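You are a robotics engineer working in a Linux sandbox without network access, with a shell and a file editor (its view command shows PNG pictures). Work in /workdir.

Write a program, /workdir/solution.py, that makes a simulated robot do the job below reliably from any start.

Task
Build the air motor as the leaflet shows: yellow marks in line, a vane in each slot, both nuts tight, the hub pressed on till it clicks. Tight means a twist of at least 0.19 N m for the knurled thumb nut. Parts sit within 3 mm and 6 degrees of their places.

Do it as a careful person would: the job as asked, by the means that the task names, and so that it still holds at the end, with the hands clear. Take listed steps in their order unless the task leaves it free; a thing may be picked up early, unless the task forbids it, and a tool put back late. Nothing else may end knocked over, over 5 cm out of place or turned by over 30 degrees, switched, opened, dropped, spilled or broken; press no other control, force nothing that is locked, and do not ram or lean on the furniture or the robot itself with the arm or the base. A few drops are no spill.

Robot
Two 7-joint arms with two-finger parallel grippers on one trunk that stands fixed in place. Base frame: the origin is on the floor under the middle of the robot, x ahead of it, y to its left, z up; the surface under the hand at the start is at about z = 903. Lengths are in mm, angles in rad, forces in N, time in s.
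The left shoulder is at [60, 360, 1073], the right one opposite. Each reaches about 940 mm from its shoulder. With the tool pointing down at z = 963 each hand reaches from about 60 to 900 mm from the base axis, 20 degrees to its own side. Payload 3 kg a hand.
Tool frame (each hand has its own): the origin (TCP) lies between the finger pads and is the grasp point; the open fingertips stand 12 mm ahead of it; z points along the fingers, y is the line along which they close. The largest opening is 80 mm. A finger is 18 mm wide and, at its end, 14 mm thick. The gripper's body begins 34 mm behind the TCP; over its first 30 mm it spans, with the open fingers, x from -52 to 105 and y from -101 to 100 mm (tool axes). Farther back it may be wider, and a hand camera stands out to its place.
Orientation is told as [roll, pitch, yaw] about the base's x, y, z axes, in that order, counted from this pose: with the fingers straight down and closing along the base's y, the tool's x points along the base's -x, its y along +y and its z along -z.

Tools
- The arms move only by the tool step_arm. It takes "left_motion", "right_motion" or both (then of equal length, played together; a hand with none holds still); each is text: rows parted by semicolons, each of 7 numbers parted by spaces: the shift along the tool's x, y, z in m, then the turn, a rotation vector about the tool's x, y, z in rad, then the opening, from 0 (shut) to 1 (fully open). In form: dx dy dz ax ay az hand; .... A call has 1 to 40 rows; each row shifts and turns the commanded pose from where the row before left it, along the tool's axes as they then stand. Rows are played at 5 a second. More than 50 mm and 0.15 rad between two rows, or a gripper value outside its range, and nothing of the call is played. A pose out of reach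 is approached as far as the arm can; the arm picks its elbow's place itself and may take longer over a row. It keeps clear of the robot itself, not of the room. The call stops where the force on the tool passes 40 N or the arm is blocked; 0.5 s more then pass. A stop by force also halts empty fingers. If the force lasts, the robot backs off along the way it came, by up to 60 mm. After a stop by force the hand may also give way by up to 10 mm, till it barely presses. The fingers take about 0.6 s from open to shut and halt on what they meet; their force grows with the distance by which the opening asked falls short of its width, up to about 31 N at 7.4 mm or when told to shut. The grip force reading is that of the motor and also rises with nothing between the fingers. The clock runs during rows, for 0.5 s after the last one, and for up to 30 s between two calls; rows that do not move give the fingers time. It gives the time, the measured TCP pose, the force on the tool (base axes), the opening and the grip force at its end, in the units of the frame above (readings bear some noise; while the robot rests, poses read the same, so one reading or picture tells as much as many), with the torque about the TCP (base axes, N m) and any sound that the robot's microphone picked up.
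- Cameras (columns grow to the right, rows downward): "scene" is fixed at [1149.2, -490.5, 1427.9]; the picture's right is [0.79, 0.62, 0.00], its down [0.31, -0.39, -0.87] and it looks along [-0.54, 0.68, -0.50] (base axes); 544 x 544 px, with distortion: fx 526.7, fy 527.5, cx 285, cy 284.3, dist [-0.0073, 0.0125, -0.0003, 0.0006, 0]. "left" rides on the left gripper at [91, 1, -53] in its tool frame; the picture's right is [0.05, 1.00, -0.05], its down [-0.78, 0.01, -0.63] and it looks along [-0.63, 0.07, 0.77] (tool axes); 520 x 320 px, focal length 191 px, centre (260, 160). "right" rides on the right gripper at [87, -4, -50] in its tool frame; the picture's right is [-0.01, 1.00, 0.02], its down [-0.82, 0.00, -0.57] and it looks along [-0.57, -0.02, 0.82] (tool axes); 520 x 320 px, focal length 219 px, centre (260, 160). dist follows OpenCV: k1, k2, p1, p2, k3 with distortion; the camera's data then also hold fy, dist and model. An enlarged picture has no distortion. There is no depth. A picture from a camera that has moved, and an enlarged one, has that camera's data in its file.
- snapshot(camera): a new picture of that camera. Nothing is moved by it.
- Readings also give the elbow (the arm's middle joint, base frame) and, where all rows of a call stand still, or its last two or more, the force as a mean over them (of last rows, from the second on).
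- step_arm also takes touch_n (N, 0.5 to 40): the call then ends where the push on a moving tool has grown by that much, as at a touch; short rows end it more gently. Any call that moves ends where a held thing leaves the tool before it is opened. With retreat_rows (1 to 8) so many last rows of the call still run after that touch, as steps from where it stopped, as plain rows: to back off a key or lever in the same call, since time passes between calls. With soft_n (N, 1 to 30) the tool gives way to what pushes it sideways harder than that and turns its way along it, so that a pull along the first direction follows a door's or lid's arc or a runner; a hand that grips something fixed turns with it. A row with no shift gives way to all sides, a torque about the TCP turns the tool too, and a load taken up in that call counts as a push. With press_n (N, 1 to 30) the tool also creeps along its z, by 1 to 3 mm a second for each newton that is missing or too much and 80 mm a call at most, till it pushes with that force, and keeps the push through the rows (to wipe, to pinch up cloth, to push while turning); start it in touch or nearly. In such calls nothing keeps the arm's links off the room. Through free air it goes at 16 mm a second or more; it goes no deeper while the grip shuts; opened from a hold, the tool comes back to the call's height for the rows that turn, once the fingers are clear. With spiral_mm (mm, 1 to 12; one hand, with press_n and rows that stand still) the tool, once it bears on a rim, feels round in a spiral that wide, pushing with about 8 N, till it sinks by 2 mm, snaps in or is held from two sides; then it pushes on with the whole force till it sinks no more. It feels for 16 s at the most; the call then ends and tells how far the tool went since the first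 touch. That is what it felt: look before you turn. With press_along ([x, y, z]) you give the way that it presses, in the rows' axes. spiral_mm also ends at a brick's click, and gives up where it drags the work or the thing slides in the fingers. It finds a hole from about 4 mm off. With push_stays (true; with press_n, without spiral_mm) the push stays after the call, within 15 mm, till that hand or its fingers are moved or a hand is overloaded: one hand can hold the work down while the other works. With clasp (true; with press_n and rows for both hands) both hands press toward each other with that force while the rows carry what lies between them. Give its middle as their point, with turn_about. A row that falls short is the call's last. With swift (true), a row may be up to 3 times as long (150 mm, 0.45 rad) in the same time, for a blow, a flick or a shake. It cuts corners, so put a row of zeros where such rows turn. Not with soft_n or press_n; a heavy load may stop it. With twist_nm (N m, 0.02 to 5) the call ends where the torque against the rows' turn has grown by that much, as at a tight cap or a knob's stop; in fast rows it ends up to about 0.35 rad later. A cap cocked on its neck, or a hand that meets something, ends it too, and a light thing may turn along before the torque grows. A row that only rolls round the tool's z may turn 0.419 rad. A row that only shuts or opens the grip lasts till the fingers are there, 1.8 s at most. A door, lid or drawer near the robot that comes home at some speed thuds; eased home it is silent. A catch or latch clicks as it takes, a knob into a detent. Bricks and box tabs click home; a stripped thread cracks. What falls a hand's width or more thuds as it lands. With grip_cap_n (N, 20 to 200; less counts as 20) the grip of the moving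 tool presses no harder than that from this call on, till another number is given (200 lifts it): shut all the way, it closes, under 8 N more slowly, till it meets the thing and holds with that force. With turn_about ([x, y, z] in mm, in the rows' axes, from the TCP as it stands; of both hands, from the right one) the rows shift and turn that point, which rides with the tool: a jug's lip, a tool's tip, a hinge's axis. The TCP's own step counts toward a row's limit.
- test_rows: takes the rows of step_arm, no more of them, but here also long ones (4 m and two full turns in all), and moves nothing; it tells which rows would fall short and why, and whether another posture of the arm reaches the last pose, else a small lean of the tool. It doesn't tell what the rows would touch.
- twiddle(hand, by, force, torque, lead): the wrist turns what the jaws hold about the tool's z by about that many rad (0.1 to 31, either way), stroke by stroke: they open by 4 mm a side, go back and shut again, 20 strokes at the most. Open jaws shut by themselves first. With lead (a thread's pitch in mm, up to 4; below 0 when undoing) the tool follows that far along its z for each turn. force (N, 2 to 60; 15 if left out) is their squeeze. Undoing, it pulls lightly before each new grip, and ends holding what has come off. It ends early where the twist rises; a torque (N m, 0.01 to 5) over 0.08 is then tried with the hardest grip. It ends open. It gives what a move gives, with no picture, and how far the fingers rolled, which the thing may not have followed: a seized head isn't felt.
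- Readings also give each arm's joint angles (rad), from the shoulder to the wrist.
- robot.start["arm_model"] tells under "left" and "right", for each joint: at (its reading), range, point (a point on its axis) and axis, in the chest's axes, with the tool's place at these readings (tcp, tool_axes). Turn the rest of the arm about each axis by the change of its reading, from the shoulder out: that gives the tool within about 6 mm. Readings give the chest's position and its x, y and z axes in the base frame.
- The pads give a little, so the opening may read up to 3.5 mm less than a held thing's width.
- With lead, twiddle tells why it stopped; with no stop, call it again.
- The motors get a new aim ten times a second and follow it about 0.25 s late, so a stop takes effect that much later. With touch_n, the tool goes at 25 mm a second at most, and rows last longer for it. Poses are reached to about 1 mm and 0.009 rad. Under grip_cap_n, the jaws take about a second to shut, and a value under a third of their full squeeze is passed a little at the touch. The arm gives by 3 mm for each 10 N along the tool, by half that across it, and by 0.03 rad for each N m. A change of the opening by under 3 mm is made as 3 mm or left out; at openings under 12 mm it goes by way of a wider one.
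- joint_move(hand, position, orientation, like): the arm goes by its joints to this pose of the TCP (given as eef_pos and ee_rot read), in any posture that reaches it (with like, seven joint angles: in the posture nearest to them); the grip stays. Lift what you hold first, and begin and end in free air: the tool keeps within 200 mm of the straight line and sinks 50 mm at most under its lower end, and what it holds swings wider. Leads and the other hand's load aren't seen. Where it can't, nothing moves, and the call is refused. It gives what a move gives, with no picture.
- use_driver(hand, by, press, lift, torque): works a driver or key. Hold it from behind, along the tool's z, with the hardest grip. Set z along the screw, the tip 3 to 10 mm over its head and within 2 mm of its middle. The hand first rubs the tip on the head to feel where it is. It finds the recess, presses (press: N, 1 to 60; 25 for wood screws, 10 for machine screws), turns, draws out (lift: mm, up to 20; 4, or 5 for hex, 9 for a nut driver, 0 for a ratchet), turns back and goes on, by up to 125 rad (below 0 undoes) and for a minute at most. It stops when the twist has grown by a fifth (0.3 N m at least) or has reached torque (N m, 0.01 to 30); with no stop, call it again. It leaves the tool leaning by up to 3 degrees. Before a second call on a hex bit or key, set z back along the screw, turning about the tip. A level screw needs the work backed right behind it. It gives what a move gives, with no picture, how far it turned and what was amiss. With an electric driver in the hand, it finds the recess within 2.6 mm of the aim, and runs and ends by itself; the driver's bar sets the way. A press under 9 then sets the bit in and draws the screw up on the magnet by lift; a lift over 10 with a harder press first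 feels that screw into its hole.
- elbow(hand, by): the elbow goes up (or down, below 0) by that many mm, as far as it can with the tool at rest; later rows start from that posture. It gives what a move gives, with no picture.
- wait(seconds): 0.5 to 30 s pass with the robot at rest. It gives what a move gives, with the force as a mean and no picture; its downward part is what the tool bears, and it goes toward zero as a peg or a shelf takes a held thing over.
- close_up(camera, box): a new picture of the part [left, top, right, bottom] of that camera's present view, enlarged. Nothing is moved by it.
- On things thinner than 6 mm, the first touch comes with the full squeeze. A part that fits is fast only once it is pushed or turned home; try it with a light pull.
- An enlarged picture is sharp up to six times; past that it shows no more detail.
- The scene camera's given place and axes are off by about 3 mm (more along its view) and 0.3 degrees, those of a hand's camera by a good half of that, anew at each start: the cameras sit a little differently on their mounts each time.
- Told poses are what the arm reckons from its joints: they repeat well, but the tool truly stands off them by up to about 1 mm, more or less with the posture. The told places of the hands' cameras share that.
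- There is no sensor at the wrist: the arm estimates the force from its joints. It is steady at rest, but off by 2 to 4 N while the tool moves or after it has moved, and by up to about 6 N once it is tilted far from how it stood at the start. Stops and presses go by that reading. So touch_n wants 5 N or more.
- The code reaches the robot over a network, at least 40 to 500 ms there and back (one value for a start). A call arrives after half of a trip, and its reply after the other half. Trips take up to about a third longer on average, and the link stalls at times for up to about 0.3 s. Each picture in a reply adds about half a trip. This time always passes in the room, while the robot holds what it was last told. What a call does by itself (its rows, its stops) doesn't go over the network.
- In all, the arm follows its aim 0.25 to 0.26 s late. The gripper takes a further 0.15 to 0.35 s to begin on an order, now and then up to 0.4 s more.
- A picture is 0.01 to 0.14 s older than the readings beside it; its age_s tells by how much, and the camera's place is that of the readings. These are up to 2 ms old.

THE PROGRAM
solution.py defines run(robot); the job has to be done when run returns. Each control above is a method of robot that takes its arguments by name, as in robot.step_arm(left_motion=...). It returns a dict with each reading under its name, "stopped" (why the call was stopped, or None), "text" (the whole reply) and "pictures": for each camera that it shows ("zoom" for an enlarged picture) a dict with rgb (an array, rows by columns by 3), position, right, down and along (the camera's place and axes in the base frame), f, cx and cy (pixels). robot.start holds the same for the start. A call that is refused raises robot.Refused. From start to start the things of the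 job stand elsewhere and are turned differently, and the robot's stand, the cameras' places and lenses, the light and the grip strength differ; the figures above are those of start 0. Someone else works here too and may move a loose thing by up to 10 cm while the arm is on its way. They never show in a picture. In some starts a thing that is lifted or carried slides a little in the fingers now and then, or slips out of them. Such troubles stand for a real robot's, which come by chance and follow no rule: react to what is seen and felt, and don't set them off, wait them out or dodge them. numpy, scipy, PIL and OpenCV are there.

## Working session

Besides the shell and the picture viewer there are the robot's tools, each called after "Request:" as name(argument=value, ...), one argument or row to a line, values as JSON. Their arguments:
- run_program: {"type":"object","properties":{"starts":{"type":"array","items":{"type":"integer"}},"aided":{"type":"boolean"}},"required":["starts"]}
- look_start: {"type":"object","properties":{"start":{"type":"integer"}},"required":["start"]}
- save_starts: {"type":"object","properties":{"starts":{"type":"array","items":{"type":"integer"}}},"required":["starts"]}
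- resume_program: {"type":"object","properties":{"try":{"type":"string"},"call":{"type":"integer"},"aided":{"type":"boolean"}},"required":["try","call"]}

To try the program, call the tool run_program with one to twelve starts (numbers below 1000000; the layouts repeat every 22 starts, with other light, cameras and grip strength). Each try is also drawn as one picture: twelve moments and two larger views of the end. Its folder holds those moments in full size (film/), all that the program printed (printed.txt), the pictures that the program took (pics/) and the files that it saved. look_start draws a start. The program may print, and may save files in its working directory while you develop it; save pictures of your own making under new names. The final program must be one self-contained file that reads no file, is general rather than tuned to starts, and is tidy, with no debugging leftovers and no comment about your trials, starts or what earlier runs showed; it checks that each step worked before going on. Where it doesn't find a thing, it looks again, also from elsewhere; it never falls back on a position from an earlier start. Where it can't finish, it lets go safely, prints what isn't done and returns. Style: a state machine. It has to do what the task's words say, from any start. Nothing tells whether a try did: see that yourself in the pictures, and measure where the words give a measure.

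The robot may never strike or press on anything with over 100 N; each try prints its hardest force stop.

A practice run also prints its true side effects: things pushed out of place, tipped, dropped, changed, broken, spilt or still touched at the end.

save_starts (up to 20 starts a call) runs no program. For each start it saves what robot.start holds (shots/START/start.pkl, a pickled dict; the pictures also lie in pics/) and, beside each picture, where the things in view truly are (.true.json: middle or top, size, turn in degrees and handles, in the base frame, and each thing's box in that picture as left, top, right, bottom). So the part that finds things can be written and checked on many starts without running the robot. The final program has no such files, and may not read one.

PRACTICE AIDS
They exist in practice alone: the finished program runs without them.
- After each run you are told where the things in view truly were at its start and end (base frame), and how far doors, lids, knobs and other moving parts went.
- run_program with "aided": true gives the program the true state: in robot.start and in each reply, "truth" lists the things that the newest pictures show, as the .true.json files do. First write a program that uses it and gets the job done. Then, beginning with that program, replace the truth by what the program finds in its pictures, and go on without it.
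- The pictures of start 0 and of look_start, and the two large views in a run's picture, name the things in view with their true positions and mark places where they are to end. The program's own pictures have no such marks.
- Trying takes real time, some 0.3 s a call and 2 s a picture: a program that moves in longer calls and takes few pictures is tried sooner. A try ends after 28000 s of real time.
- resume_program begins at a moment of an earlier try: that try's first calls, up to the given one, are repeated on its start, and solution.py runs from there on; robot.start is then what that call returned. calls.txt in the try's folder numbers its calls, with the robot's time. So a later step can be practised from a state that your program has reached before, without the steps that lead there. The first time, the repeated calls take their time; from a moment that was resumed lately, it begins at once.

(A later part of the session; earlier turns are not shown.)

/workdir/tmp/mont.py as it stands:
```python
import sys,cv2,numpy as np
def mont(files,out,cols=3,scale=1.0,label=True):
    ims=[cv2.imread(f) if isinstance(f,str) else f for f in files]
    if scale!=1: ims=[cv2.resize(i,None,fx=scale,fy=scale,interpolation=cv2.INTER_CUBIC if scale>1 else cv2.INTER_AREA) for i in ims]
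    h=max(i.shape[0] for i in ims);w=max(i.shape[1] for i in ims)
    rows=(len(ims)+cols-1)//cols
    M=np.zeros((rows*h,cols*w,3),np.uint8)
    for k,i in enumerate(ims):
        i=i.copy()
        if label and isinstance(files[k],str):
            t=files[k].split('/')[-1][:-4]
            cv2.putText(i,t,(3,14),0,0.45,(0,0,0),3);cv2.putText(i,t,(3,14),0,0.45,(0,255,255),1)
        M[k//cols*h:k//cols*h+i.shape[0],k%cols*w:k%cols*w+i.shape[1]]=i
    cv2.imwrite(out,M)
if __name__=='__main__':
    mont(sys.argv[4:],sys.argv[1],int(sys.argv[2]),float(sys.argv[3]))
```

```bash
cd /workdir && cat src/g_find.py; cat dev/harness.py
```

```text
# ---------------------------------------------------------------- finding things

# Colours against the grey board: ranges of log(red / green), log(green / blue) and log(brightness).
PAINTS = {
    "cylinder": ((0.5, 4.0), (-0.9, 1.6), (-1.2, 2.0)),
    "plate": ((-0.15, 0.22), (-0.17, 0.25), (-0.3, 2.0)),
    "bearing": ((-0.2, 0.25), (-0.2, 0.5), (-3.0, 2.0)),
    "hub": ((0.38, 1.6), (0.08, 4.0), (-0.6, 2.0)),
    "vane": ((0.27, 0.9), (0.03, 1.3), (-1.0, 0.8)),
    "rotor": ((-0.2, 0.25), (-0.2, 0.4), (-3.0, 2.0)),
    "nut": ((-0.06, 0.45), (0.15, 1.5), (-1.2, 2.0)),
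    "mark": ((-0.1, 0.55), (0.5, 4.0), (-0.5, 2.0)),
}
# How each part can lie, the likely ways and the others: turns about its x and y in degrees,
# and how far a peg or a rest may hold it above the floor.
RESTS = {
    "cylinder": ([(0, 0, 0)], [(0, 180, 0), (90, 0, 0), (-90, 0, 0), (0, 90, 0), (0, -90, 0)]),
    "plate": ([(0, 0, 5)], [(0, 0, 0), (0, 180, 2), (90, 0, 0)]),
    "bearing": ([(0, 0, 7), (0, 0, 0)], [(0, 90, 0)]),
    "hub": ([(0, 90, 0), (0, 0, 0)], [(0, 180, 0)]),
    "vane": ([(0, 0, 0)], [(90, 0, 0), (0, 90, 0)]),
    "rotor": ([(0, 0, 0), (0, 90, 0)], [(0, 28, 0)]),
    "nut": ([(0, 0, 0), (0, 48, 0), (0, 90, 0)], [(0, 180, 0)]),
}


def board_colour(bench, views):
    """The colour that the grey board has in enlarged pictures."""
    points = carry(bench.at(*BOARD_CENTRE), lattice((*BOARD_HALF * bench.size, 0), 8))
    shown = [(view, view.project(points)) for view in views]
    return np.median(np.vstack([sample(view.rgb, pixels[None])[0, view.inside(pixels)] for view, pixels in shown]), axis=0)


def paint_map(bench, view, paint):
    """Where a view has one of the colours."""
    logs = np.log((view.rgb + 3) / (bench.grey + 3))
    tints = logs[..., 0] - logs[..., 1], logs[..., 1] - logs[..., 2], logs.max(2)
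    shown = np.all([(low < tint) & (tint < high) for tint, (low, high) in zip(tints, PAINTS[paint])], axis=0)
    glare = (view.rgb.max(2) > 235) & (view.rgb.min(2) > 190) & (paint == "nut")
    return (shown | glare).astype(np.float32)


def busy_map(view, radius):
    """Where a view shows edges, or has no room between them for a disc of that many pixels."""
    smooth = np.pad((view.tensor[1:-1, 1:-1, ::2].sum(2) < 2.5).astype(np.uint8), 1)
    cramped = (cv2.distanceTransform(smooth, cv2.DIST_L2, 5) < radius).astype(np.uint8)
    return cv2.distanceTransform(cramped, cv2.DIST_L2, 5) >= radius


def mean_over_views(views, images, points):
    """The mean, over the views that show each point, of an image that goes with each view."""
    total, count = np.zeros(len(points)), np.zeros(len(points))
    for view, image in zip(views, images):
        pixels = view.project(points)
        shown = view.inside(pixels)
        total[shown] += image[tuple(np.rint(pixels[shown]).astype(int).T[::-1])]
        count += shown
    return total / np.maximum(count, 1)


def painted(bench, views, paint, points):
    """The share of the points that show one of the colours."""
    return mean_over_views(views, [paint_map(bench, view, paint) for view in views], points).mean()


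def resting(shape, attitude, point):
    """The pose with the shape's middle over a point and its lowest part at that point's height."""
    pose = placed(attitude, point - attitude[:3, :3] @ shape.middle)
    return raised(pose, point[2] - carry(pose, shape.skin)[:, 2].min())


def peaks(points, scores, apart, count):
    """The indices of the best points that lie some way apart."""
    chosen, scores = [], scores.copy()
    while len(chosen) < count and len(scores) and scores.max() > 0:
        chosen.append(scores.argmax())
        scores[np.linalg.norm(points - points[chosen[-1]], axis=1) < apart] = 0
    return chosen


def twisted(shape, pose, twists):
    return [turned(pose, twist, carry(pose, shape.middle)) for twist in twists]


def hunt(shape, poses, views, moves, slack, others=()):
    """Among the shifts of the given poses, the one whose edges meet the pictures' best."""
    scores = np.array([scan(shape, pose, moves, views, slack, others) for pose in poses])
    which, move = np.unravel_index(scores.argmax(), scores.shape)
    return shift(*moves[move]) @ poses[which]


def attitudes_of(kind):
    """The ways in which a part can lie, the upright one first."""
    angles = sorted({rest[:2] for rests in RESTS[kind] for rest in rests}, key=lambda pair: (np.hypot(*pair), pair))
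    return [turn(*np.radians(pair)) for pair in angles]


def settled(bench, thing):
    """The pose into which a thing that was let go will have tipped."""
    up = max((attitude[2, :3] for attitude in attitudes_of(thing.kind)), key=lambda axis: axis @ thing.pose[2, :3])
    pose = turned(thing.pose, np.cross(thing.pose[:3, :3] @ up, UP) * (up[2] > 0.9))
    return resting(thing.shape, pose, np.r_[carry(pose, thing.shape.middle)[:2], bench.floor(thing.middle)])


def stereo(one, other):
    """Points on whatever has texture, from two wide views taken a short way apart."""
    baseline = other.eye - one.eye
    across = unit(np.cross(one.pose[:3, 2], baseline))
    grid = lattice((300, 380), 1).reshape(601, 761, 2) / one.focal
    rays = grid @ [across, unit(baseline)] + np.cross(unit(baseline), across)
    pixels = [view.project(view.eye + 1000 * rays) for view in (one, other)]
    images = [sample(160 * np.sqrt(view.rgb / np.median(view.rgb)), where).clip(0, 255).astype(np.uint8)
              for view, where in zip((one, other), pixels)]
    matcher = cv2.StereoSGBM_create(0, 112, 7, 600, 4000, disp12MaxDiff=1, uniquenessRatio=15,
                                    speckleWindowSize=150, speckleRange=1)
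    parallax = matcher.compute(*images) / 16
    textured = np.abs(cv2.Scharr(images[0], cv2.CV_32F, 1, 0, scale=1 / 32)).max(2) > 2
    keep = (parallax > 5) & textured & one.inside(pixels[0], 6)
    points = one.eye + rays[keep] * (one.focal * length(baseline) / parallax[keep])[:, None]
    points = points[other.inside(other.project(points), 6) & one.unscreened(points) & other.unscreened(points)]
    cells, counts = np.unique(np.rint(points / 5), axis=0, return_counts=True)
    return 5 * cells[counts > 1]


def find_base(views):
    """The best fit of the motor's base: a light deck with a yellow mark on a dark foot."""
    shape = kit_shapes(1.0)["base"]
    middle = np.mean([view.eye for view in views], axis=0) * [1, 1, 0] + [250, 0, TABLE_HEIGHT + BOARD_THICKNESS]
    spots = middle + lattice((300, 600, 0), 4)
    lights = [np.log(view.rgb.mean(2) + 3) for view in views]
    yellows = [cv2.dilate(np.log((view.rgb[..., :2].min(2) + 20) / (view.rgb[..., 2] + 20)), np.ones((7, 7))) for view in views]
    deck = [(x, y, DECK) for x in (-28, 28) for y in (-14, 14)]
    foot = [(x, y, 16) for x in (-70, 70) for y in (-30, 30)] + [(x, -40, 16) for x in (-30, 30)]
    guesses = []
    for attitude in spins(60):
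        near = spots[mean_over_views(views, yellows, spots + carry(attitude, (0, -38, 16))) > 0.25]
        light, dark = ([mean_over_views(views, lights, near + p) for p in carry(attitude, probes)] for probes in (deck, foot))
        contrast = np.min(light, axis=0) - np.max(dark, axis=0)
        guesses += [(contrast[k], placed(attitude, near[k])) for k in peaks(near, contrast, 40, 2)]
    fits = []
    for _, guess in sorted(guesses, key=lambda entry: -entry[0])[:8]:
        guess = hunt(shape, twisted(shape, guess, lattice((0, 0, 0.16), 0.05)), views, lattice((12, 12, 16), 4), 3.0)
        fits.append(fit(shape, guess, views, (8, 8, 8, 0, 0, 0.1), widths=(4, 2.5, 1.5, 1), size_spread=0.05))
    return max(fits, key=lambda found: found.support, default=None)


def inner_points(shape, count):
    """Points spread a little way inside a shape's surface."""
    skin = shape.skin[np.linspace(0, len(shape.skin) - 1, count).astype(int)]
    return shape.middle + 0.8 * (skin - shape.middle)


def ribbing(view, pose, block):
    """From 0 to 1, how clearly the near side of a rod shows ribs along its axis."""
    points = np.vstack([carry(pose, ring(block.radius, z)) for z in np.linspace(block.low + 2.5, block.high - 2.5, 3)])
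    outward = np.tile(ring(1, 0) @ pose[:3, :3].T, (3, 1))
    facing = np.maximum((outward * unit(view.eye - points)).sum(1), 0) ** 2
    pixels = view.project(points)
    run = unit(view.project(points + pose[:3, 2]) - pixels)
    tensor = sample(cv2.blur(view.tensor, (5, 5)), pixels[None])[0]
    return np.average(view.edge_strength(tensor, run[:, 1], -run[:, 0])[1], weights=facing + 1e-9)


class Finder:
    """Looks for one kind of part in a set of views."""

    def __init__(self, bench, kind, views, centre, without=None):
        self.bench, self.kind, self.shape, self.views = bench, kind, bench.shapes[kind], views
        self.without = without
        self.others = [(thing.shape, thing.pose) for thing in bench.things if thing is not without and thing.merit > SURE]
        self.masks = {view: paint_map(bench, view, kind) * busy_map(view, 0.6 * self.shape.reach * view.pixels_per_mm(centre))
                      for view in views}

    def ranking(self, points):
        """For each point, the views' numbers in the order of how large and how whole they show a part there."""
        merits = []
        for view in self.views:
            pixels, scale = view.project(points), view.pixels_per_mm(points)
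            merits.append(np.minimum(np.minimum(pixels, view.size - pixels).min(-1), scale * self.shape.reach))
        return np.argsort(merits, axis=0)[::-1].T

    def fill(self, views, points):
        """The share of each row of points at which the views show something of the right colour."""
        share = mean_over_views(views, [self.masks[view] for view in views], points.reshape(-1, 3))
        return np.minimum(share.reshape(points.shape[:-1]).mean(-1) / (0.7 if self.kind in ("cylinder", "vane") else 0.9), 1)

    def room(self, points):
        """How far each point lies outside the things that are known."""
        return np.min([block.distance(carry(inverse(pose), points)) for shape, pose in self.others for block in shape.blocks], axis=0)

    def guesses(self, spots, attitude, count):
        """Rough poses, with their scores, in which the part would rest on one of the spots."""
        shape = self.shape
        middles = spots + carry(resting(shape, attitude, np.zeros(3)), shape.middle)
        window = (int(shape.reach * self.views[0].pixels_per_mm(spots.mean(0))) + 1,) * 2
        middles = middles[mean_over_views(self.views, [cv2.blur(self.masks[view], window) for view in self.views], middles) > 0.15]
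        middles = middles[self.room(middles) > 1]
        upright = abs(attitude[2, 2]) > 0.99
        turns = spins(1 if upright and self.kind in ("bearing", "nut") else 48 if shape.reach > 35 else 24)
        turns = turns[:len(turns) // 2] if upright and self.kind in ("plate", "rotor", "vane") else turns
        poses = turns @ attitude @ shift(*-shape.middle)
        scores = np.zeros((len(middles), len(poses)))
        patches = np.c_[self.ranking(middles)[:, :2], np.rint((middles - spots.mean(0))[:, :2] / 130)].astype(int)
        for patch in np.unique(patches, axis=0):
            inside = np.flatnonzero((patches == patch).all(1))
            centre, views = middles[inside].mean(0), [self.views[k] for k in patch[:2]]
            for k, pose in enumerate(poses):
                fill = self.fill(views, middles[inside, None] + carry(pose, inner_points(shape, 16)))
                filled = inside[fill > 0.65]
                if len(filled):
                    edges = scan(shape, shift(*centre) @ pose, middles[filled] - centre, views, 1.2 + shape.reach / 40,
                                 step=2.0 if shape.reach < 35 else 5.0)
                    scores[filled, k] = edges * fill[fill > 0.65]
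        return [(scores[k].max(), shift(*middles[k]) @ poses[scores[k].argmax()])
                for k in peaks(middles, scores.max(1), 0.5 * shape.reach, count)]

    def rate(self, guess):
        """The thing that fits best near a pose. Its merit tells how well edges, colours and the floor bear it out."""
        bench, kind, shape = self.bench, self.kind, self.shape
        views = [self.views[k] for k in self.ranking(carry(guess, shape.middle))[:3]]
        others = self.others + [(VANE_HOLDER, guess)] * int(kind == "vane" and tilt_of(guess) < 0.3)
        found = fit(shape, guess, views, (3, 3, 3, 0.15, 0.15, 0.2), others, widths=(2.0, 1.2, 0.6, 0.3))
        if kind in ("rotor", "hub"):
            twists = np.radians(np.arange(0, 120, 7.5))[:, None] * found.pose[:3, 2]
            guess = hunt(shape, twisted(shape, found.pose, twists), views, lattice((2, 2, 2), 1), 1.0)
            found = fit(shape, guess, views, (2, 2, 2, 0.1, 0.1, 0.1), others, widths=(1.5, 0.8, 0.4, 0.3))
        thing = Thing(kind, shape, found.pose)
        if kind in ("vane", "bearing") and found.pose[2, 2] < 0:
            thing.pose = found.pose @ shift(z=shape.height) @ turn(x=np.pi)
        sunk = np.percentile(bench.floor(thing.skin) - thing.skin[:, 2], 98)
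        inner = carry(thing.pose, inner_points(shape, 100))
        thing.merit = found.support * self.fill(views, inner) * np.clip(1.2 - 0.1 * sunk, 0.3, 1) * np.mean(self.room(inner) > -1)
        tilt = tilt_of(thing.pose)
        if tilt > 2:
            thing.merit *= 0.87
        elif kind == "cylinder":
            mark = carry(thing.pose, (lattice((2, 1, 0), 1) + (0, -25.8, 39.7)) * bench.size)
            thing.merit *= 0.75 + 0.25 * painted(bench, views, "mark", mark)
        elif kind == "vane" and tilt > 1:
            ends = carry(thing.pose, np.array([4, -4, shape.height - 4, shape.height + 4])[:, None] * UP)
            colours = np.log(sample(views[0].rgb, views[0].project(ends)[None])[0] + 10)
            thing.merit *= np.clip(5 * np.abs(colours[::2] - colours[1::2]).max(1).min(), 0.4, 1)
        elif kind == "nut":
            thing.merit *= 1 + np.sin(tilt) * (np.mean([ribbing(view, thing.pose, shape.blocks[0]) for view in views[:2]]) - 0.25)
        return thing

    def find(self, area, count, anyhow, poses=()):
        """Up to count things within an area or near the given poses, the best first.

        With anyhow, they may also lie in unlikely ways and on top of other things.
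        """
        bench, shape, (likely, unlikely) = self.bench, self.shape, RESTS[self.kind]
        spots = area.spots(1.5 + shape.reach / 30) * [1, 1, 0]
        edge = bench.beyond_board(spots)
        tops = Relief(bench, area.centre[:3, 3], length(area.half) + 5, 4.0, self.without, cluttered=False).under(spots)
        spots = np.vstack([spots[edge < 10] + bench.board_top * UP, spots[edge > -5] + bench.table_top * UP,
                           tops[(tops[:, 2] > bench.board_top + 5) & anyhow]])
        guesses = [guess for about_x, about_y, prop in likely + unlikely * anyhow
                   for guess in self.guesses(spots + prop * bench.size * UP, turn(*np.radians([about_x, about_y])), 2 * count)]
        guesses = [*poses, *(pose for _, pose in sorted(guesses, key=lambda entry: -entry[0])[:3 * count + 3])]
        if self.kind == "cylinder":
            guesses += [guess @ BACKWARD for guess in guesses]
        elif self.kind == "rotor":
            body = shape.blocks[0]
            guesses += [guess @ shift(z=body.low + body.high) @ DOWN for guess in guesses if tilt_of(guess) > 1]
        things = [self.rate(guess) for guess in guesses]
        return distinct(things)[:count]


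def distinct(things):
    """Finds of one kind without their doubles, the best first."""
    chosen = []
    for thing in sorted(things, key=lambda entry: -entry.merit):
        if all(length(thing.middle - other.middle) > 0.6 * thing.shape.reach for other in chosen):
            chosen.append(thing)
    return chosen


def take_stock(bench, area, tiles, sought):
    """Renew the finds within an area. The kind that is sought may lie in any way."""
    bench.leads = [thing for thing in bench.leads if not area.holds(thing.middle)]
    for kind, count in KIT.items():
        if len(bench.fitted(kind)) == count:
            continue
        spare = 2 if bench.shapes[kind].reach > 30 else 8
        finds = Finder(bench, kind, tiles, area.centre[:3, 3]).find(area, count + spare, kind == sought)
        for thing in finds:
            thing.merit *= 0.6 ** sum(dud.kind == kind and length(dud.middle - thing.middle) < 8 for dud in bench.duds)
        finds += [thing for thing in bench.leads if thing.kind == kind]
        bench.leads = [thing for thing in bench.leads if thing.kind != kind] + distinct(finds)


def tall_bodies(bench, cloud):
    """The points of large things beside the board. These are seen only in part, so they are made higher and deeper."""
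    heights, edge = cloud[:, 2] - bench.floor(cloud), bench.beyond_board(cloud)
    cloud = apart_from(bench.things, cloud[(heights > 24) & (heights < 300) & (edge > -15) & (edge < 450)])
    if not len(cloud):
        return cloud
    cells = tuple(((cloud - cloud.min(0)) // 10).astype(int).T)
    filled = np.zeros(np.max(cells, axis=1) + 1, bool)
    filled[cells] = True
    bodies = ndimage.label(filled, np.ones((3, 3, 3)))[0]
    cloud = cloud[np.bincount(bodies.ravel())[bodies[cells]] > 50]
    grown = [cloud + share * (cloud[:, 2:] - bench.table_top - 24) * (UP + bench.base.pose[:3, 1]) + aside
             for share in (0, 0.08, 0.16, 0.24) for aside in lattice((5, 5, 0), 5)[::2]]
    return 5 * np.unique(np.rint(np.vstack(grown) / 5), axis=0)


def map_clutter(bench, area, tiles, cloud):
    """Add the tall things round an area, and renew what shows on the board within it."""
    spots = area.spots(3)
    spots = spots[bench.beyond_board(spots) < -6]
    busy = [cv2.dilate((view.tensor[..., ::2].sum(2) > 12).astype(np.float32), np.ones((9, 9))) for view in tiles]
    smudges = spots[mean_over_views(tiles, busy, spots) > 0.7] + SMUDGE * UP
    bench.smudges = np.vstack([bench.smudges[~area.holds(bench.smudges)], smudges])
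    bench.tall = np.unique(np.vstack([bench.tall, tall_bodies(bench, cloud)]), axis=0)
"""Dev only: logs calls and fits, saves overlays and checkpoints. exec'd after the joined source."""
import sys,os,pickle,time,re,traceback,glob
np.set_printoptions(precision=2,suppress=True,linewidth=220)
MAXCALLS=900; MAXWALL=7000; T0=time.time()
class Proxy:
    def __init__(s,r,n=0): s.r=r; s.start=r.start; s.Refused=r.Refused; s.n=n
    def __getattr__(s,name):
        def call(**k):
            s.n+=1
            if s.n>MAXCALLS or time.time()-T0>MAXWALL: raise RuntimeError('guard')
            r=getattr(s.r,name)(**k)
            if name not in('snapshot','close_up'):
                h=k.get('hand') or ('left' if 'left_motion' in k else 'right')
                m=k.get(h+'_motion','')
                o={a:(np.round(b,2).tolist() if a!='hand' else b) for a,b in k.items() if 'motion' not in a}
                extra=[l for l in r['text'].splitlines() if not re.match(r'(left|right)[_ ](eef|ee_|cont|ft_|grip|joint|elbow|mean)|chest|time_s|stops so',l)]
                print(f"  #{s.n} {r['time_s']:.0f}s {name[:4]} {h[0]} {m.count(';')+1}r {o or ''} p{np.array(r[h+'_eef_pos'])} F{np.array(r[h+'_contact_force'])} T{np.array(r[h+'_ft_torque'])} w{r[h+'_gripper_width']} g{r[h+'_grip_force']:.0f} q{np.array(r[h+'_joint angles'])[[2,3,6]]}",re.sub(r'the force on the tool changed by as much.*?tool got','touch',' / '.join(extra))[:500])
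            return r
        return call
_fit=fit; SHOW=[0]
def overlay(view,shape,pose,others,size=1.):
    im=np.ascontiguousarray(view.rgb[...,::-1].clip(0,255).astype('u1'))
    for q in view.project(view.outline(shape,pose,1.0 if shape.reach<45 else 2.0,others,size)[0]):
        if np.abs(q).max()<2000: cv2.circle(im,tuple(int(x) for x in np.round(q*16)),9,(0,255,0),-1,cv2.LINE_AA,4)
    return im
def fit(shape,pose,views,spread,others=(),**k):
    f=_fit(shape,pose,views,spread,others,**k)
    who=sys._getframe(1).f_code.co_name
    if who not in QUIET and not (who=='find_base' and len(views)==2):
        A=k.get('axes',np.eye(4))[:3,:3]
        kind=[n for n,s in (JOB.bench.shapes.items() if JOB.bench else []) if s is shape]
        SHOW[0]+=1
        print(f"  fit{SHOW[0]:03d} {who} {kind} sup {f.support:.2f} d{(carry(f.pose,shape.middle)-carry(pose,shape.middle))@A} r{np.degrees(turn_between(pose,f.pose))@A} at{carry(f.pose,shape.middle)} tilt {np.degrees(tilt_of(f.pose)):.1f}"+(f" size {f.size:.4f}" if abs(f.size-1)>1e-4 else ''))
        cv2.imwrite(f'fits/{SHOW[0]:03d}.jpg',np.hstack([overlay(v,shape,f.pose,others,f.size) for v in views[:3]]))
    return f
QUIET={'rate','<listcomp>','<genexpr>'}
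_find=Finder.find
def _find2(self,*a,**k):
    t=time.process_time(); r=_find(self,*a,**k)
    print('  found',self.kind,f'{time.process_time()-t:.0f}s',' | '.join(f'{t.merit:.2f} {t.middle.round()} t{np.degrees(tilt_of(t.pose)):.0f}' for t in r[:6]))
    if len(self.views)<3 and r:
        SHOW[0]+=1; cv2.imwrite(f'fits/{SHOW[0]:03d}.jpg',np.hstack([overlay(v,r[0].shape,r[0].pose,self.others) for v in self.views])); print(f'  fit{SHOW[0]:03d} INSPECT {self.kind} {r[0].merit:.2f}')
    return r
Finder.find=_find2
_feel=Arm.feel_down
def _feel2(self,*a,**k):
    r=_feel(self,*a,**k); print(f'  left {sys._getframe(1).f_code.co_name} {r:.1f}'); return r
Arm.feel_down=_feel2
_painted=painted
def painted(*a):
    r=_painted(*a); L=sys._getframe(1).f_locals
    if 'seat' in L: print(f"CHECK {L['step'].name} sup {L['found'].support:.2f} paint {r:.2f}",carry(L['found'].pose,L['top'])-carry(L['seat'],L['top']),f"tilt {np.degrees(tilt_of(L['found'].pose)):.1f}")
    return r
_plan=Planner.plan
def plan_move(*a,**k):
    t=time.process_time(); p=_plan(*a,**k)
    print(f'  plan {time.process_time()-t:.1f}s',p and f'{p.arm.name} cost {p.cost:.2f} grip {p.grip.cost:.2f} at{p.grip.pose[:3,3]} z{p.grip.pose[:3,2]} pick {p.pick.cost:.2f} z{p.pick.pose[:3,2]} x{p.pick.pose[:3,0]}'); return p
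Planner.plan=plan_move
class Saver(pickle.Pickler):
    def persistent_id(s,o):
        if isinstance(o,Proxy): return 'robot'
        if isinstance(o,View): return 'none'
        if isinstance(o,State): return 'state:'+o.name
        if isinstance(o,Step): return 'step:'+o.name
        if isinstance(o,type) and globals().get(o.__name__) is o and o.__module__==__name__: return 'class:'+o.__name__
class Loader(pickle.Unpickler):
    def persistent_load(s,p):
        k,_,n=p.partition(':')
        return {'robot':lambda:ROBOT,'none':lambda:None,'state':lambda:State[n],'class':lambda:globals()[n],'step':lambda:[x for x in STEPS if x.name==n][0]}[k]()
_view_of=Arm.view_of
def view_of(self,picture):
    v=_view_of(self,picture)
    with open('views.pkl','ab') as f: pickle.dump(dict(n=ROBOT.n,state=JOB.state.name,step=JOB.todo[0].name if JOB.todo else '',hand=self.name,tool=self.pose,width=self.width,pose=v.pose,f=picture['f'],cx=picture['cx'],cy=picture['cy'],png=cv2.imencode('.png',np.ascontiguousarray(picture['rgb']))[1]),f)
    return v
Arm.view_of=view_of
def run(robot):
    global JOB,ROBOT
    out=sys.stdout; sys.stdout=open('log.txt','w',buffering=1)
    os.makedirs('fits',exist_ok=True); os.makedirs('ck',exist_ok=True)
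    ROBOT=Proxy(robot)
    if robot.start['time_s']>1:
        JOB=Loader(open(f'/workdir/runs/{RESUME[0]}/ck/{RESUME[1]}.pkl','rb')).load(); ROBOT.n=int(RESUME[1].split('_')[0])
    else: JOB=Assembly(ROBOT)
    def wrap(name):
        f=getattr(Assembly,name)
        def g(self):
            step=self.todo[0].name if self.todo else 'done'
            print(f'== {name} ({step}) call {ROBOT.n} cpu {time.process_time():.0f}')
            Saver(open(f'ck/{ROBOT.n}_{name}.pkl','wb')).dump(self)
            if (name,step)==STOP or name==STOP: return State.END
            return f(self)
        setattr(Assembly,name,g)
    for st in State:
        if hasattr(Assembly,st.name.lower()): wrap(st.name.lower())
    try:
        if 'experiment' in globals(): experiment(JOB)
        else: JOB.run()
    except Exception: traceback.print_exc(file=sys.stdout); print(traceback.format_exc()[-300:],file=out)
    import resource
    print('todo',len(JOB.todo),'calls',ROBOT.n,f'cpu {time.process_time():.0f}','MB',resource.getrusage(0).ru_maxrss//1024,file=out); sys.stdout=out
RESUME=STOP=None
START=int(re.search(r'start(\d+)',os.getcwd()+'start0').group(1))
```

```bash
cd /workdir && ls runs | tail -15 && cat dev/brief.py && cat dev/calls.sh && cat dev/par.sh && cat dev/plantest.py && cat dev/common.py
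```

```text
024_start2214
025_start2209
026_start2209
027_start2209
028_start2222
028_start2223
028_start2225
028_start2227
028_start2228
028_start2230
028_start2234
028_start2237
028_start2239
028_start2240
028_start2243
import sys,re,glob
for r in sys.argv[1:]:
    r=sorted(glob.glob(f'/workdir/runs/*{r}'))[-1]; print('###',r.split('/')[-1]); step=None; o=[]
    for l in open(r+'/log.txt'):
        m=re.match(r'== (\w+) \((.*)\) call (\d+)',l)
        if m:
            if m[2]!=step: step=m[2]; o.append(f'\n{step}@{m[3]}:')
            if m[1] in('survey','set_down','turn_rotor','tighten','press','withdraw'): o.append(m[1].upper()[:6]+m[3])
            n=m[3]
        elif m:=re.match(r'  fit(\d+) INSPECT \w+ (\S+)',l): o.append(f'i{m[2][1:]}')
        elif l.startswith('Setback'): o.append(f'[{n} '+l.split(': ',1)[1].strip().replace('the ','')[:34]+']')
        elif m:=re.match(r'CHECK .* sup (\S+) paint (\S+) \[(.*)\]',l): o.append(f'C({m[1][1:]},{m[2]},{float(m[3].split()[2]):.1f})')
        elif 'heard' in l: o.append('!'+re.search(r'heard: (\w+)',l)[1])
        elif 'Error' in l: o.append(l.strip())
    print(' '.join(o).strip())
#!/bin/bash
# calls.sh run from to : log lines between calls
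f=$(ls -d /workdir/runs/*$1 | tail -1)/log.txt
awk -v a=$2 -v b=$3 '/^  #/{n=substr($1,2)+0} /^==/{for(i=1;i<NF;i++) if($i=="call") n=$(i+1)+0} n>=a && n<=b' $f | sed -E 's/ T\[[^]]*\]//; s/ q\[[^]]*\]//; s/ +/ /g; s/ step / /; s/\{.touch_n.: /t{/; s/stopped in row/STOP/; s/\((left|right) hand\)//; s/ cpu [0-9]+//' | cut -c1-${4:-170}
#!/bin/bash
# par.sh script args... : split args over 2 cores
s=$1; shift; a=(); b=(); i=0; for x in "$@"; do if ((i%2)); then b+=($x); else a+=($x); fi; ((i++)); done
cd /workdir; python3 $s "${a[@]}" > tmp/f1.txt 2>&1 & python3 $s "${b[@]}" > tmp/f2.txt 2>&1; wait; cat tmp/f1.txt tmp/f2.txt
from common import *
G=load('*'); globals().update(G); cv2.setNumThreads(1)
rng=np.random.default_rng(int(os.environ.get('SEED',0)))
class R: pass
def world(n):
    T=truth_of(n); r=R(); r.start=pickle.load(open(f'/workdir/shots/{n}/start.pkl','rb'))
    job=Assembly(r); f=f'/workdir/tmp/stock{n}.pkl'; leads=[]; dz=0
    if os.path.exists(f):
        S=pickle.load(open(f,'rb')); b=Bench(S['pose'],float(os.environ.get('SIZE',S['size']))); c=S['clutter']; low=c[:,2]<b.board_top+4
        b.tall,b.smudges=c[~low],c[low]; leads=[Thing(k,b.shapes[k],p) for k,p,m in S['leads']]; dz=b.board_top-T['base'][2]
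    else:
        b=Bench(shift(*T['base'])@turn(z=T['yaw']),float(os.environ.get('SIZE',T['s']))); b.smudges=carry(b.at(-55,-105,3),lattice((155,10,0),4))
    job.bench=b
    for t in T['things']:
        c=np.array(t['centre'])+[0,0,dz]
        m=[l for l in leads if l.kind==t['kind'] and length(l.middle-c)<6 and abs(np.degrees(tilt_of(l.pose))-t['tilt'])<15]
        S=b.shapes[t['kind']]; yaw=np.radians(t['yaw']) if t['tilt']<20 else rng.uniform(0,6.28)
        A=m[0].pose if m and t['tilt']>3 else turn(z=yaw)@turn(y=np.radians(t['tilt']))
        c[2]=b.board_top+(c[2]-b.board_top)*b.size/T['s']
        b.leads.append(Thing(t['kind'],S,placed(A,c-A[:3,:3]@S.middle)))
    if leads and 'cloud' in pickle.load(open(f,'rb')): b.tall=tall_bodies(b,pickle.load(open(f,'rb'))['cloud'])
    return job
if __name__=='__main__':
  for n in (map(int,sys.argv[1:]) if sys.argv[1:] else range(22)):
    job=world(n); b=job.bench; out=[];t0=time.time()
    while job.todo:
        st=job.step; o=[]
        th=b.likeliest(st.kind)[0]; p=None
        for k in range(4*(st.kind in os.environ.get('KINDS',st.kind))):
            th=job.thing=min(b.likeliest(st.kind),key=lambda l:l.refusals)
            try:
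                if job.plan() is State.TURN_ROTOR:
                    e=min(job.seats(),key=lambda e:e[1])
                    job.spin_rotor(wrapped(yaw_of(b.base.pose[:3,1])-yaw_of(e[0][:3,0]))); continue
            except Setback: o.append('NONE'); 
            if not job.way:
                if th.refusals>1 or len(b.likeliest(st.kind))<2: break
                continue
            p=job.way; o.append(f"{p.arm.name[0]}{p.cost:.1f}/{180-np.degrees(tilt_of(p.pick.pose)):.0f}"+f"(w{p.grip.width:.0f}s{np.degrees(p.grip.skew):.0f})"*int(p.grip.cost>=2))
            held=shift(*rng.normal(0,[.6,.2,.6]))@turn(*rng.normal(0,.012,3))@inverse(p.grip.pose)
            re,_=plan_delivery(b,p.arm,th,held,p.grip.release,p.goals)
            if np.isinf(re.cost): o.append('BAD'); break
            if p.goals.on_motor: break
            th.pose=p.goals.poses[re.index]; th.pose=settled(b,th)
        if len(o)>1 or 'NONE' in o or p and p.cost>1.5: out.append(st.kind[:3]+':'+'>'.join(o))
        th.pose=min(job.seats(),key=lambda s:s[1])[0]; b.leads.remove(th)
        if st.kind=='rotor': th.pose=th.pose@turn(z=.1)
        b.built.append(th)
        job.thing=th
        if st.finish and st.kind in os.environ.get('KINDS',st.kind):
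            def tr(bench,arm,goal,joints,load=None): arm.joints=joints
            Assembly.park.__globals__['travel']=tr; job.sight_motor=lambda:np.eye(4); J=[a.joints for a in job.arms]
            try:
                tool=job.hover_over(raised(th.pose,th.shape.height),*((0,28) if st.kind=='nut' else (FINGERTIP,st.straddle))); l=180-np.degrees(tilt_of(tool))
                if st.kind=='nut':
                    a,c=job.stroke(tool)
                    if c-a<2.5 or l>1: out.append(f'[nut lean{l:.0f} stroke{c-a:.1f}]')
                elif l>1: out.append(f'[press {st.kind[:3]} {l:.0f}]')
            except Setback: out.append(f'[{st.kind} NOHOVER]')
            for a,j in zip(job.arms,J): a.joints=j
        job.todo.pop(0)
    print(n,' '.join(out),f'{time.time()-t0:.0f}s',flush=True)
import os,sys,pickle,glob,json,re,time
os.environ['OPENBLAS_NUM_THREADS']='1'
sys.path.insert(0,'/workdir/tmp')
from mont import mont
import types
def load(pat='*'):
    src=''.join(open(f).read() for f in sorted(glob.glob(f'/workdir/src/{pat}.py')))
    open('/workdir/tmp/joined.py','w').write(src)
    m=types.ModuleType('joined'); sys.modules['joined']=m
    exec(compile(src,'/workdir/tmp/joined.py','exec'),m.__dict__)
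    return {k:v for k,v in m.__dict__.items() if not k.startswith('__')}
import numpy as np,cv2
np.set_printoptions(precision=2,suppress=True,linewidth=200)
def draw(view,items,im=None,others=(),step=1.0,size=1.0):
    im=np.ascontiguousarray(view.rgb[...,::-1].clip(0,255).astype('u1')) if im is None else im
    for k,(shape,pose) in enumerate(items):
        for q in view.project(view.outline(shape,pose,step,others,size)[0]):
            if np.abs(q).max()<2000: cv2.circle(im,tuple(int(x) for x in np.round(q*16)),9,(0,255,0),-1,cv2.LINE_AA,4)
    return im
NAMES={'ball bearing':'bearing','slotted rotor':'rotor','red motor cylinder':'cylinder','rotor vane':'vane','motor end plate':'plate','knurled thumb nut':'nut','orange drive hub':'hub','air motor base':'base'}
def truth_of(n):
    n%=22
    th={(t['name'],tuple(t['centre'])):t for c in ['scene','right','left'] for t in json.load(open(f'/workdir/shots/{n}/pics/000_{c}.true.json'))['things']}
    b=sorted([np.array(k[1]) for k in th if 'bearing' in k[0]],key=lambda p:p[1])
    cy=[t for t in th.values() if 'cylinder' in t['name']][0]
    u=(b[1]-b[0])/np.linalg.norm(b[1]-b[0]); s=cy['size'][0]/104; v=np.array([u[1],-u[0],0])
    base=b[0]+s*(-129.5*u+110*v-np.array([0,0,11]))
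    return dict(base=base,yaw=np.arctan2(-u[1],-u[0]),s=s,things=[dict(t,kind=NAMES[t['name']]) for t in th.values() if t['name'] in NAMES and t['name']!='air motor base'])
def dev():
    """joined source + checkpoint loader + view loader"""
    G=load('*')
    class L(pickle.Unpickler):
        def persistent_load(s,p):
            k,_,n=p.partition(':')
            return {'robot':lambda:None,'none':lambda:None,'state':lambda:G['State'].__members__.get(n),'class':lambda:G[n],'step':lambda:[x for x in G['STEPS'] if x.name==n][0]}[k]()
    def ck(run,name): return L(open(glob.glob(f'/workdir/runs/{run}/ck/{name}*.pkl')[0],'rb')).load()
    def entries(run):
        out=[]
        with open(glob.glob(f'/workdir/runs/{run}/views.pkl')[0],'rb') as f:
            while True:
                try: out.append(pickle.load(f))
                except EOFError: return out
    def view(e):
        return G['View'](dict(e,rgb=cv2.imdecode(e['png'],1)),e['pose'],[(G['fingers'](round(e['width'])),e['tool'])])
    G.update(ck=ck,entries=entries,mkview=view); return G
```

```bash
cd /workdir && for s in 2222 2223 2225 2227 2228 2230 2234 2237 2239 2240 2243; do echo "== $s"; grep -n -i -E "left the tool|slid|thud" runs/028_start$s/log.txt | cut -c1-150; done
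```

```text
== 2222
388:  #275 776s step l 28r  p[ 668.8  197.6 1007. ] F[ 1.1 -0.2 -0.6] T[ 0.11  0.08 -0.01] w0.0 g30 q[ 0.3   1.39 -2.83] stopped in row 26 (left hand)
389:Setback in RECOVER: the left arm was stopped in row 26 (left hand): the held thing left the tool; the commanded pose is now the measured one
== 2223
547:  #399 990s step r 15r  p[ 658.9 -360.5  992.7] F[-0.7 -1.8  0. ] T[ 0.23 -0.07  0.25] w0.0 g24 q[0.19 1.98 1.4 ] stopped in row 6 (right hand): t
548:Setback in CARRY: the right arm was stopped in row 6 (right hand): the held thing left the tool; the commanded pose is now the measured one
808:  #645 1586s step r 7r  p[ 717.9 -198.7 1030.9] F[-2.2 -1.2 -0.8] T[ 0.15 -0.48 -0.04] w0.0 g22 q[ 0.27  1.55 -1.21] stopped in row 6 (right hand)
809:Setback in GRASP: the right arm was stopped in row 6 (right hand): the held thing left the tool; the commanded pose is now the measured one
898:  #754 1802s step r 7r  p[ 719.1 -198.  1028.5] F[ 0.1 -1.8 -0.1] T[0.11 0.   0.07] w0.0 g24 q[ 0.3   1.57 -1.9 ] stopped in row 6 (right hand): t
899:Setback in GRASP: the right arm was stopped in row 6 (right hand): the held thing left the tool; the commanded pose is now the measured one
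960:  #811 1929s step r 6r  p[ 717.7 -197.  1032.9] F[-2.2 -1.8 -0.7] T[ 0.25 -0.12 -0.07] w0.0 g24 q[-0.01  1.63  1.28] stopped in row 5 (right hand)
961:Setback in GRASP: the right arm was stopped in row 5 (right hand): the held thing left the tool; the commanded pose is now the measured one
1010:  #888 2058s step r 7r  p[ 717.7 -197.1 1029.4] F[-1.5 -1.4 -0.9] T[ 0.31 -0.24 -0.06] w0.0 g23 q[ 0.23  1.58 -1.94] stopped in row 6 (right hand
1011:Setback in GRASP: the right arm was stopped in row 6 (right hand): the held thing left the tool; the commanded pose is now the measured one
1072:  #945 2194s step r 7r  p[ 716.9 -197.5 1030.6] F[-0.3 -0.5 -0.6] T[ 0.19 -0.11 -0.02] w0.0 g24 q[-0.3   1.56 -2.12] stopped in row 6 (right hand
1073:Setback in GRASP: the right arm was stopped in row 6 (right hand): the held thing left the tool; the commanded pose is now the measured one
== 2225
== 2227
== 2228
54:  #70 144s step r 19r  p[ 731.5 -224.7  996.5] F[ 0.8 -1.4 -0.2] T[0.06 0.05 0.13] w0.0 g26 q[-0.04  1.58  1.25] stopped in row 17 (right hand): th
55:Setback in CARRY: the right arm was stopped in row 17 (right hand): the held thing left the tool; the commanded pose is now the measured one
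== 2230
== 2234
293:  #215 518s step r 17r  p[ 691.8 -108.3 1039.4] F[ 0.2 -0.1 -1.1] T[ 0.02  0.14 -0.19] w0.0 g31 q[ 0.19  1.54 -0.52] stopped in row 7 (right hand)
294:Setback in CARRY: the right arm was stopped in row 7 (right hand): the held thing left the tool; the commanded pose is now the measured one
638:  #471 1142s step r 7r  p[685.5  28.5 960.8] F[-2.8  0.2  0.4] T[ 0.13 -0.29 -0.12] w0.0 g31 q[0.1  1.32 0.08] stopped in row 7 (right hand): the 
639:Setback in GRASP: the right arm was stopped in row 7 (right hand): the held thing left the tool; the commanded pose is now the measured one
672:  #504 1212s step r 10r  p[708.2 -12.2 996.3] F[-1.   0.6  1.6] T[ 0.06 -0.19 -0.09] w0.0 g30 q[ 0.07  1.29 -0.03] stopped in row 3 (right hand): 
673:Setback in CARRY: the right arm was stopped in row 3 (right hand): the held thing left the tool; the commanded pose is now the measured one
846:  #628 1535s step r 7r  p[ 630.8 -317.6  959.8] F[-0.7 -0.7 -0.8] T[-0.05 -0.21  0.09] w0.0 g31 q[-0.01  2.29 -1.31] stopped in row 6 (right hand)
847:Setback in GRASP: the right arm was stopped in row 6 (right hand): the held thing left the tool; the commanded pose is now the measured one
== 2237
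== 2239
54:  #70 142s step r 13r  p[ 702.9  -82.  1036.7] F[1.4 1.2 0. ] T[-0.18  0.28  0.05] w0.0 g30 q[ 0.3   1.44 -0.24] stopped in row 6 (right hand): the
55:Setback in CARRY: the right arm was stopped in row 6 (right hand): the held thing left the tool; the commanded pose is now the measured one
534:  #381 931s step r 7r  p[ 848.9 -325.7  952.3] F[ 0.8  1.3 -0.1] T[-0.16  0.11 -0.01] w0.0 g27 q[ 0.01  1.02 -0.02] stopped in row 5 (right hand):
535:Setback in GRASP: the right arm was stopped in row 5 (right hand): the held thing left the tool; the commanded pose is now the measured one
566:  #412 992s step r 16r  p[ 831.1 -258.9  992.6] F[0.5 2.3 0.3] T[-0.1   0.06 -0.11] w0.0 g30 q[ 0.36  0.93 -2.42] stopped in row 5 (right hand): t
567:Setback in CARRY: the right arm was stopped in row 5 (right hand): the held thing left the tool; the commanded pose is now the measured one
== 2240
55:  #71 150s step r 13r  p[ 726.7 -196.   970.2] F[-0.7  1.1  0.5] T[0.07 0.   0.04] w0.0 g26 q[ 0.18  1.62 -0.51] stopped in row 13 (right hand): th
56:Setback in CARRY: the right arm was stopped in row 13 (right hand): the held thing left the tool; the commanded pose is now the measured one
== 2243
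309:  #242 578s step l 7r  p[574.3 106.2 979.2] F[0.2 0.3 3.2] T[ 0.02 -0.1   0.08] w0.0 g18 q[ 0.69  2.09 -0.54] stopped in row 7 (left hand): the he
310:Setback in GRASP: the left arm was stopped in row 7 (left hand): the held thing left the tool; the commanded pose is now the measured one
```

```bash
cd /workdir && python3 dev/brief.py 2222 2223 2234 2239 2243 2237 2230 | cut -c1-700
```

```text
### 028_start2222
lower bearing@0: SURVEY15 i.89 PRESS75 C(.84,1.00,-0.2) 
rotor@85: i.72 SET_DO98 i.67 C(.70,1.00,0.8) 
cylinder@122: i.84 C(.80,0.59,0.5) 
vane 1@143: i.02 SURVEY147 i.91 C(.44,0.96,-0.4) 
vane 2@187: i.76 TURN_R191 C(.61,0.96,-0.2) 
vane 3@214: i.18 i.80 TURN_R222 [238 part did not go in] SET_DO248 i.92 [255 part sits badly between fingers] [262 part sits badly between fingers] [265 part sits badly between fingers] [268 part sits badly between fingers] [271 part sits badly between fingers] [273 left arm was stopped in row 26 (le] SURVEY277 i.91 SET_DO307 i.92 C(.48,0.92,-0.4) 
vane 4@331: i.85 TURN_R335 [341 fingers missed part] i.85 [351 fingers met something on their way] i.77 [360 fingers missed part] i.85 [370 fingers met something on their way] i.82 [379 fingers met something on their way] i.77 [389 fingers met something on their way] i.82 [398 fingers met something on their way] i.93 [410 fingers met something on their way] i.82 [419 fingers met something on their way] WITHDR423
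### 028_start2223
lower bearing@0: SURVEY15 i.98 PRESS78 C(.85,1.00,-0.3) 
rotor@88: i.81 C(.78,1.00,-0.1) 
cylinder@109: i.86 SET_DO121 i.95 C(.88,0.60,-0.3) 
vane 1@145: i.94 C(.45,0.80,-0.4) 
vane 2@166: i.96 TURN_R170 C(.49,0.88,-0.5) 
vane 3@193: i.94 TURN_R197 C(.48,0.68,1.2) PRESS220 [220 no hand can be brought over part] C(.47,0.58,1.1) 
vane 4@225: i.79 TURN_R229 C(.50,0.86,0.2) 
end plate@252: i.94 C(.86,0.99,-0.7) 
upper bearing@273: i.98 PRESS291 C(.87,1.00,-0.4) 
nut 1@302: i.76 TIGHTE320 C(.61,0.97,-0.2) 
nut 2@388: i.81 [398 right arm was stopped in row 6 (ri] SURVEY401 i.71 TIGHTE438 C(.61,0.99,2.8) TIGHTE507 C(.51,0.97,0.4) TIGHTE576 C(.36,0.96,0.1) C(.37,0.95,0.2) [611 part is not in its place] SURVEY618 i.77 [640 right arm was stopped in row 6 (ri] SURVEY647 i.27 i.42 i.44 i.03 i.42 i.00 i.24 i.20 SURVEY697 i.26 i.73 [749 right arm was stopped in row 6 (ri] SURVEY756 i.35 i.24 i.22 i.04 i.47 i.21 i.31 i.77 [806 right arm was stopped in row 5 (ri] SURVEY813 i.38 SURVEY835 i.80 [883 right arm was stopped in row 6 (ri] SURVEY890 i.20 i.28 i.31 i.17 i.34 i.18 i.37 i.61 [940 right arm was stopped in row 6 (ri] WITHDR947
### 028_start2234
lower bearing@0: SURVEY15 i.97 PRESS77 C(.85,1.00,-0.3) 
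rotor@87: i.82 C(.82,1.00,-0.2) 
cylinder@108: i.71 SET_DO120 i.78 C(.76,0.52,0.1) 
vane 1@144: i.95 TURN_R148 C(.63,0.82,-0.9) 
vane 2@171: i.90 TURN_R175 C(.51,0.84,-0.7) 
vane 3@198: i.91 TURN_R202 [214 right arm was stopped in row 7 (ri] SURVEY217 i.93 C(.59,0.80,0.0) 
vane 4@259: i.96 TURN_R263 C(.67,0.82,-0.6) 
end plate@286: i.93 C(.94,0.99,0.5) 
upper bearing@307: i.97 PRESS325 C(.89,1.00,-0.6) 
nut 1@336: i.93 [340 fingers missed part] i.97 TIGHTE364 C(.57,0.99,2.1) TIGHTE433 C(.64,0.96,-0.3) 
nut 2@462: i.86 [466 right arm was stopped in row 7 (ri] SURVEY473 i.77 [503 right arm was stopped in row 3 (ri] SURVEY506 i.97 SET_DO537 i.12 TIGHTE563 C(.61,0.98,-0.4) 
hub@604: i.82 SET_DO616 i.85 [623 right arm was stopped in row 6 (ri] SURVEY630 i.87 SET_DO660 i.88 PRESS678 !snap C(.60,0.99,-0.5) 
done@685: WITHDR685
### 028_start2239
lower bearing@0: SURVEY15 i.98 [69 right arm was stopped in row 6 (ri] SURVEY72 i.31 i.96 PRESS113 C(.80,1.00,-0.0) 
rotor@122: i.85 [126 part is not where it was] i.16 SURVEY133 i.78 SET_DO164 i.80 C(.77,1.00,0.2) 
cylinder@190: i.91 C(.85,0.57,0.9) 
vane 1@211: i.93 C(.52,0.82,-0.1) 
vane 2@232: i.93 TURN_R236 C(.41,0.82,0.1) 
vane 3@259: i.88 TURN_R263 C(.47,0.86,-0.5) 
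vane 4@286: i.84 TURN_R290 C(.48,0.80,-0.6) 
end plate@313: i.96 C(.89,1.00,-1.4) 
upper bearing@334: i.98 PRESS352 C(.94,1.00,-0.2) 
nut 1@363: i.81 [367 fingers met something on their way] i.94 [376 right arm was stopped in row 5 (ri] SURVEY383 i.81 [411 right arm was stopped in row 5 (ri] SURVEY414 i.70 [436 no hand can take part] i.82 [441 fingers met something on their way] i.77 SET_DO458 i.71 SET_DO473 i.70 SET_DO488 i.70 SET_DO503 i.70 SET_DO518 i.44 SURVEY525 i.83 TIGHTE587 C(.71,0.95,0.0) TIGHTE656 C(.66,0.96,-0.1) 
nut 2@721: i.84 [725 fingers met something on their way] i.83 [734 fingers met something on their way] i.82 [743 fingers met something on their way] i.85 [752 fingers met something on their way] i.84 [761 fingers met something on their way] i.84 [770 fingers met something on their way] i.83 [779 fingers met something on their way] i.82 [788 fingers met something on their way] i.83 [797 fingers met something on their way] WITHDR801
### 028_start2243
lower bearing@0: SURVEY15 i.98 PRESS78 C(.73,1.00,-0.3) 
rotor@88: i.85 C(.63,1.00,0.8) 
cylinder@109: i.94 C(.94,0.59,0.2) 
vane 1@130: i.94 C(.50,0.88,0.2) 
vane 2@151: i.92 TURN_R155 C(.54,0.82,0.1) 
vane 3@178: i.88 TURN_R182 C(.51,0.94,0.2) 
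vane 4@205: i.10 SURVEY209 i.96 TURN_R231 [237 left arm was stopped in row 7 (lef] SURVEY244 i.93 C(.58,0.86,0.3) 
end plate@286: i.84 C(.89,0.99,-0.5) 
upper bearing@309: i.97 PRESS329 C(.82,1.00,-0.5) 
nut 1@340: i.71 TIGHTE358 C(.54,0.95,0.2) 
nut 2@408: i.41 i.72 TIGHTE430 C(.58,0.97,0.1) 
hub@489: i.79 SET_DO503 i.85 SET_DO518 i.88 PRESS537 !snap C(.71,1.00,-0.5) 
done@544: WITHDR544
### 028_start2237
lower bearing@0: SURVEY15 i.98 PRESS76 C(.86,1.00,-0.1) 
rotor@86: i.73 C(.77,1.00,0.2) 
cylinder@107: i.80 C(.87,0.60,0.9) 
vane 1@128: i.95 TURN_R132 C(.39,0.70,1.2) 
vane 2@155: i.93 TURN_R159 C(.45,0.70,-0.4) 
vane 3@182: i.79 TURN_R186 C(.46,0.74,-0.4) 
vane 4@209: i.88 TURN_R213 C(.46,0.78,-0.3) 
end plate@236: i.95 C(.85,1.00,0.5) 
upper bearing@257: i.97 PRESS275 C(.97,1.00,-0.1) 
nut 1@285: i.75 TIGHTE303 C(.56,0.97,-0.3) 
nut 2@362: i.72 TIGHTE381 C(.65,0.96,0.2) TIGHTE450 C(.60,0.96,0.4) 
hub@488: i.54 i.56 i.00 i.53 i.59 SET_DO516 i.81 SET_DO531 i.84 PRESS549 !snap [549 right arm was stopped in row 2 (ri] C(.44,1.00,-0.5) 
done@557: WITHDR557
### 028_start2230
lower bearing@0: SURVEY15 i.98 PRESS76 C(.88,1.00,-0.2) 
rotor@86: i.79 C(.78,1.00,0.1) 
cylinder@107: i.91 C(.87,0.51,-0.1) 
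vane 1@128: i.90 C(.49,0.96,-0.1) 
vane 2@149: i.94 TURN_R153 C(.45,0.84,-0.4) 
vane 3@176: i.93 TURN_R180 C(.55,0.77,0.6) 
vane 4@203: i.00 i.84 TURN_R211 C(.49,0.80,-0.3) 
end plate@234: i.92 C(.93,1.00,-0.4) 
upper bearing@255: i.97 PRESS273 C(.88,1.00,-1.0) 
nut 1@283: i.89 TIGHTE301 C(.64,0.96,0.1) 
nut 2@363: i.95 SET_DO377 i.84 TIGHTE400 C(.62,0.96,0.0) 
hub@441: i.80 SET_DO453 i.86 PRESS472 !snap C(.59,0.93,-0.3) 
done@479: WITHDR479
```

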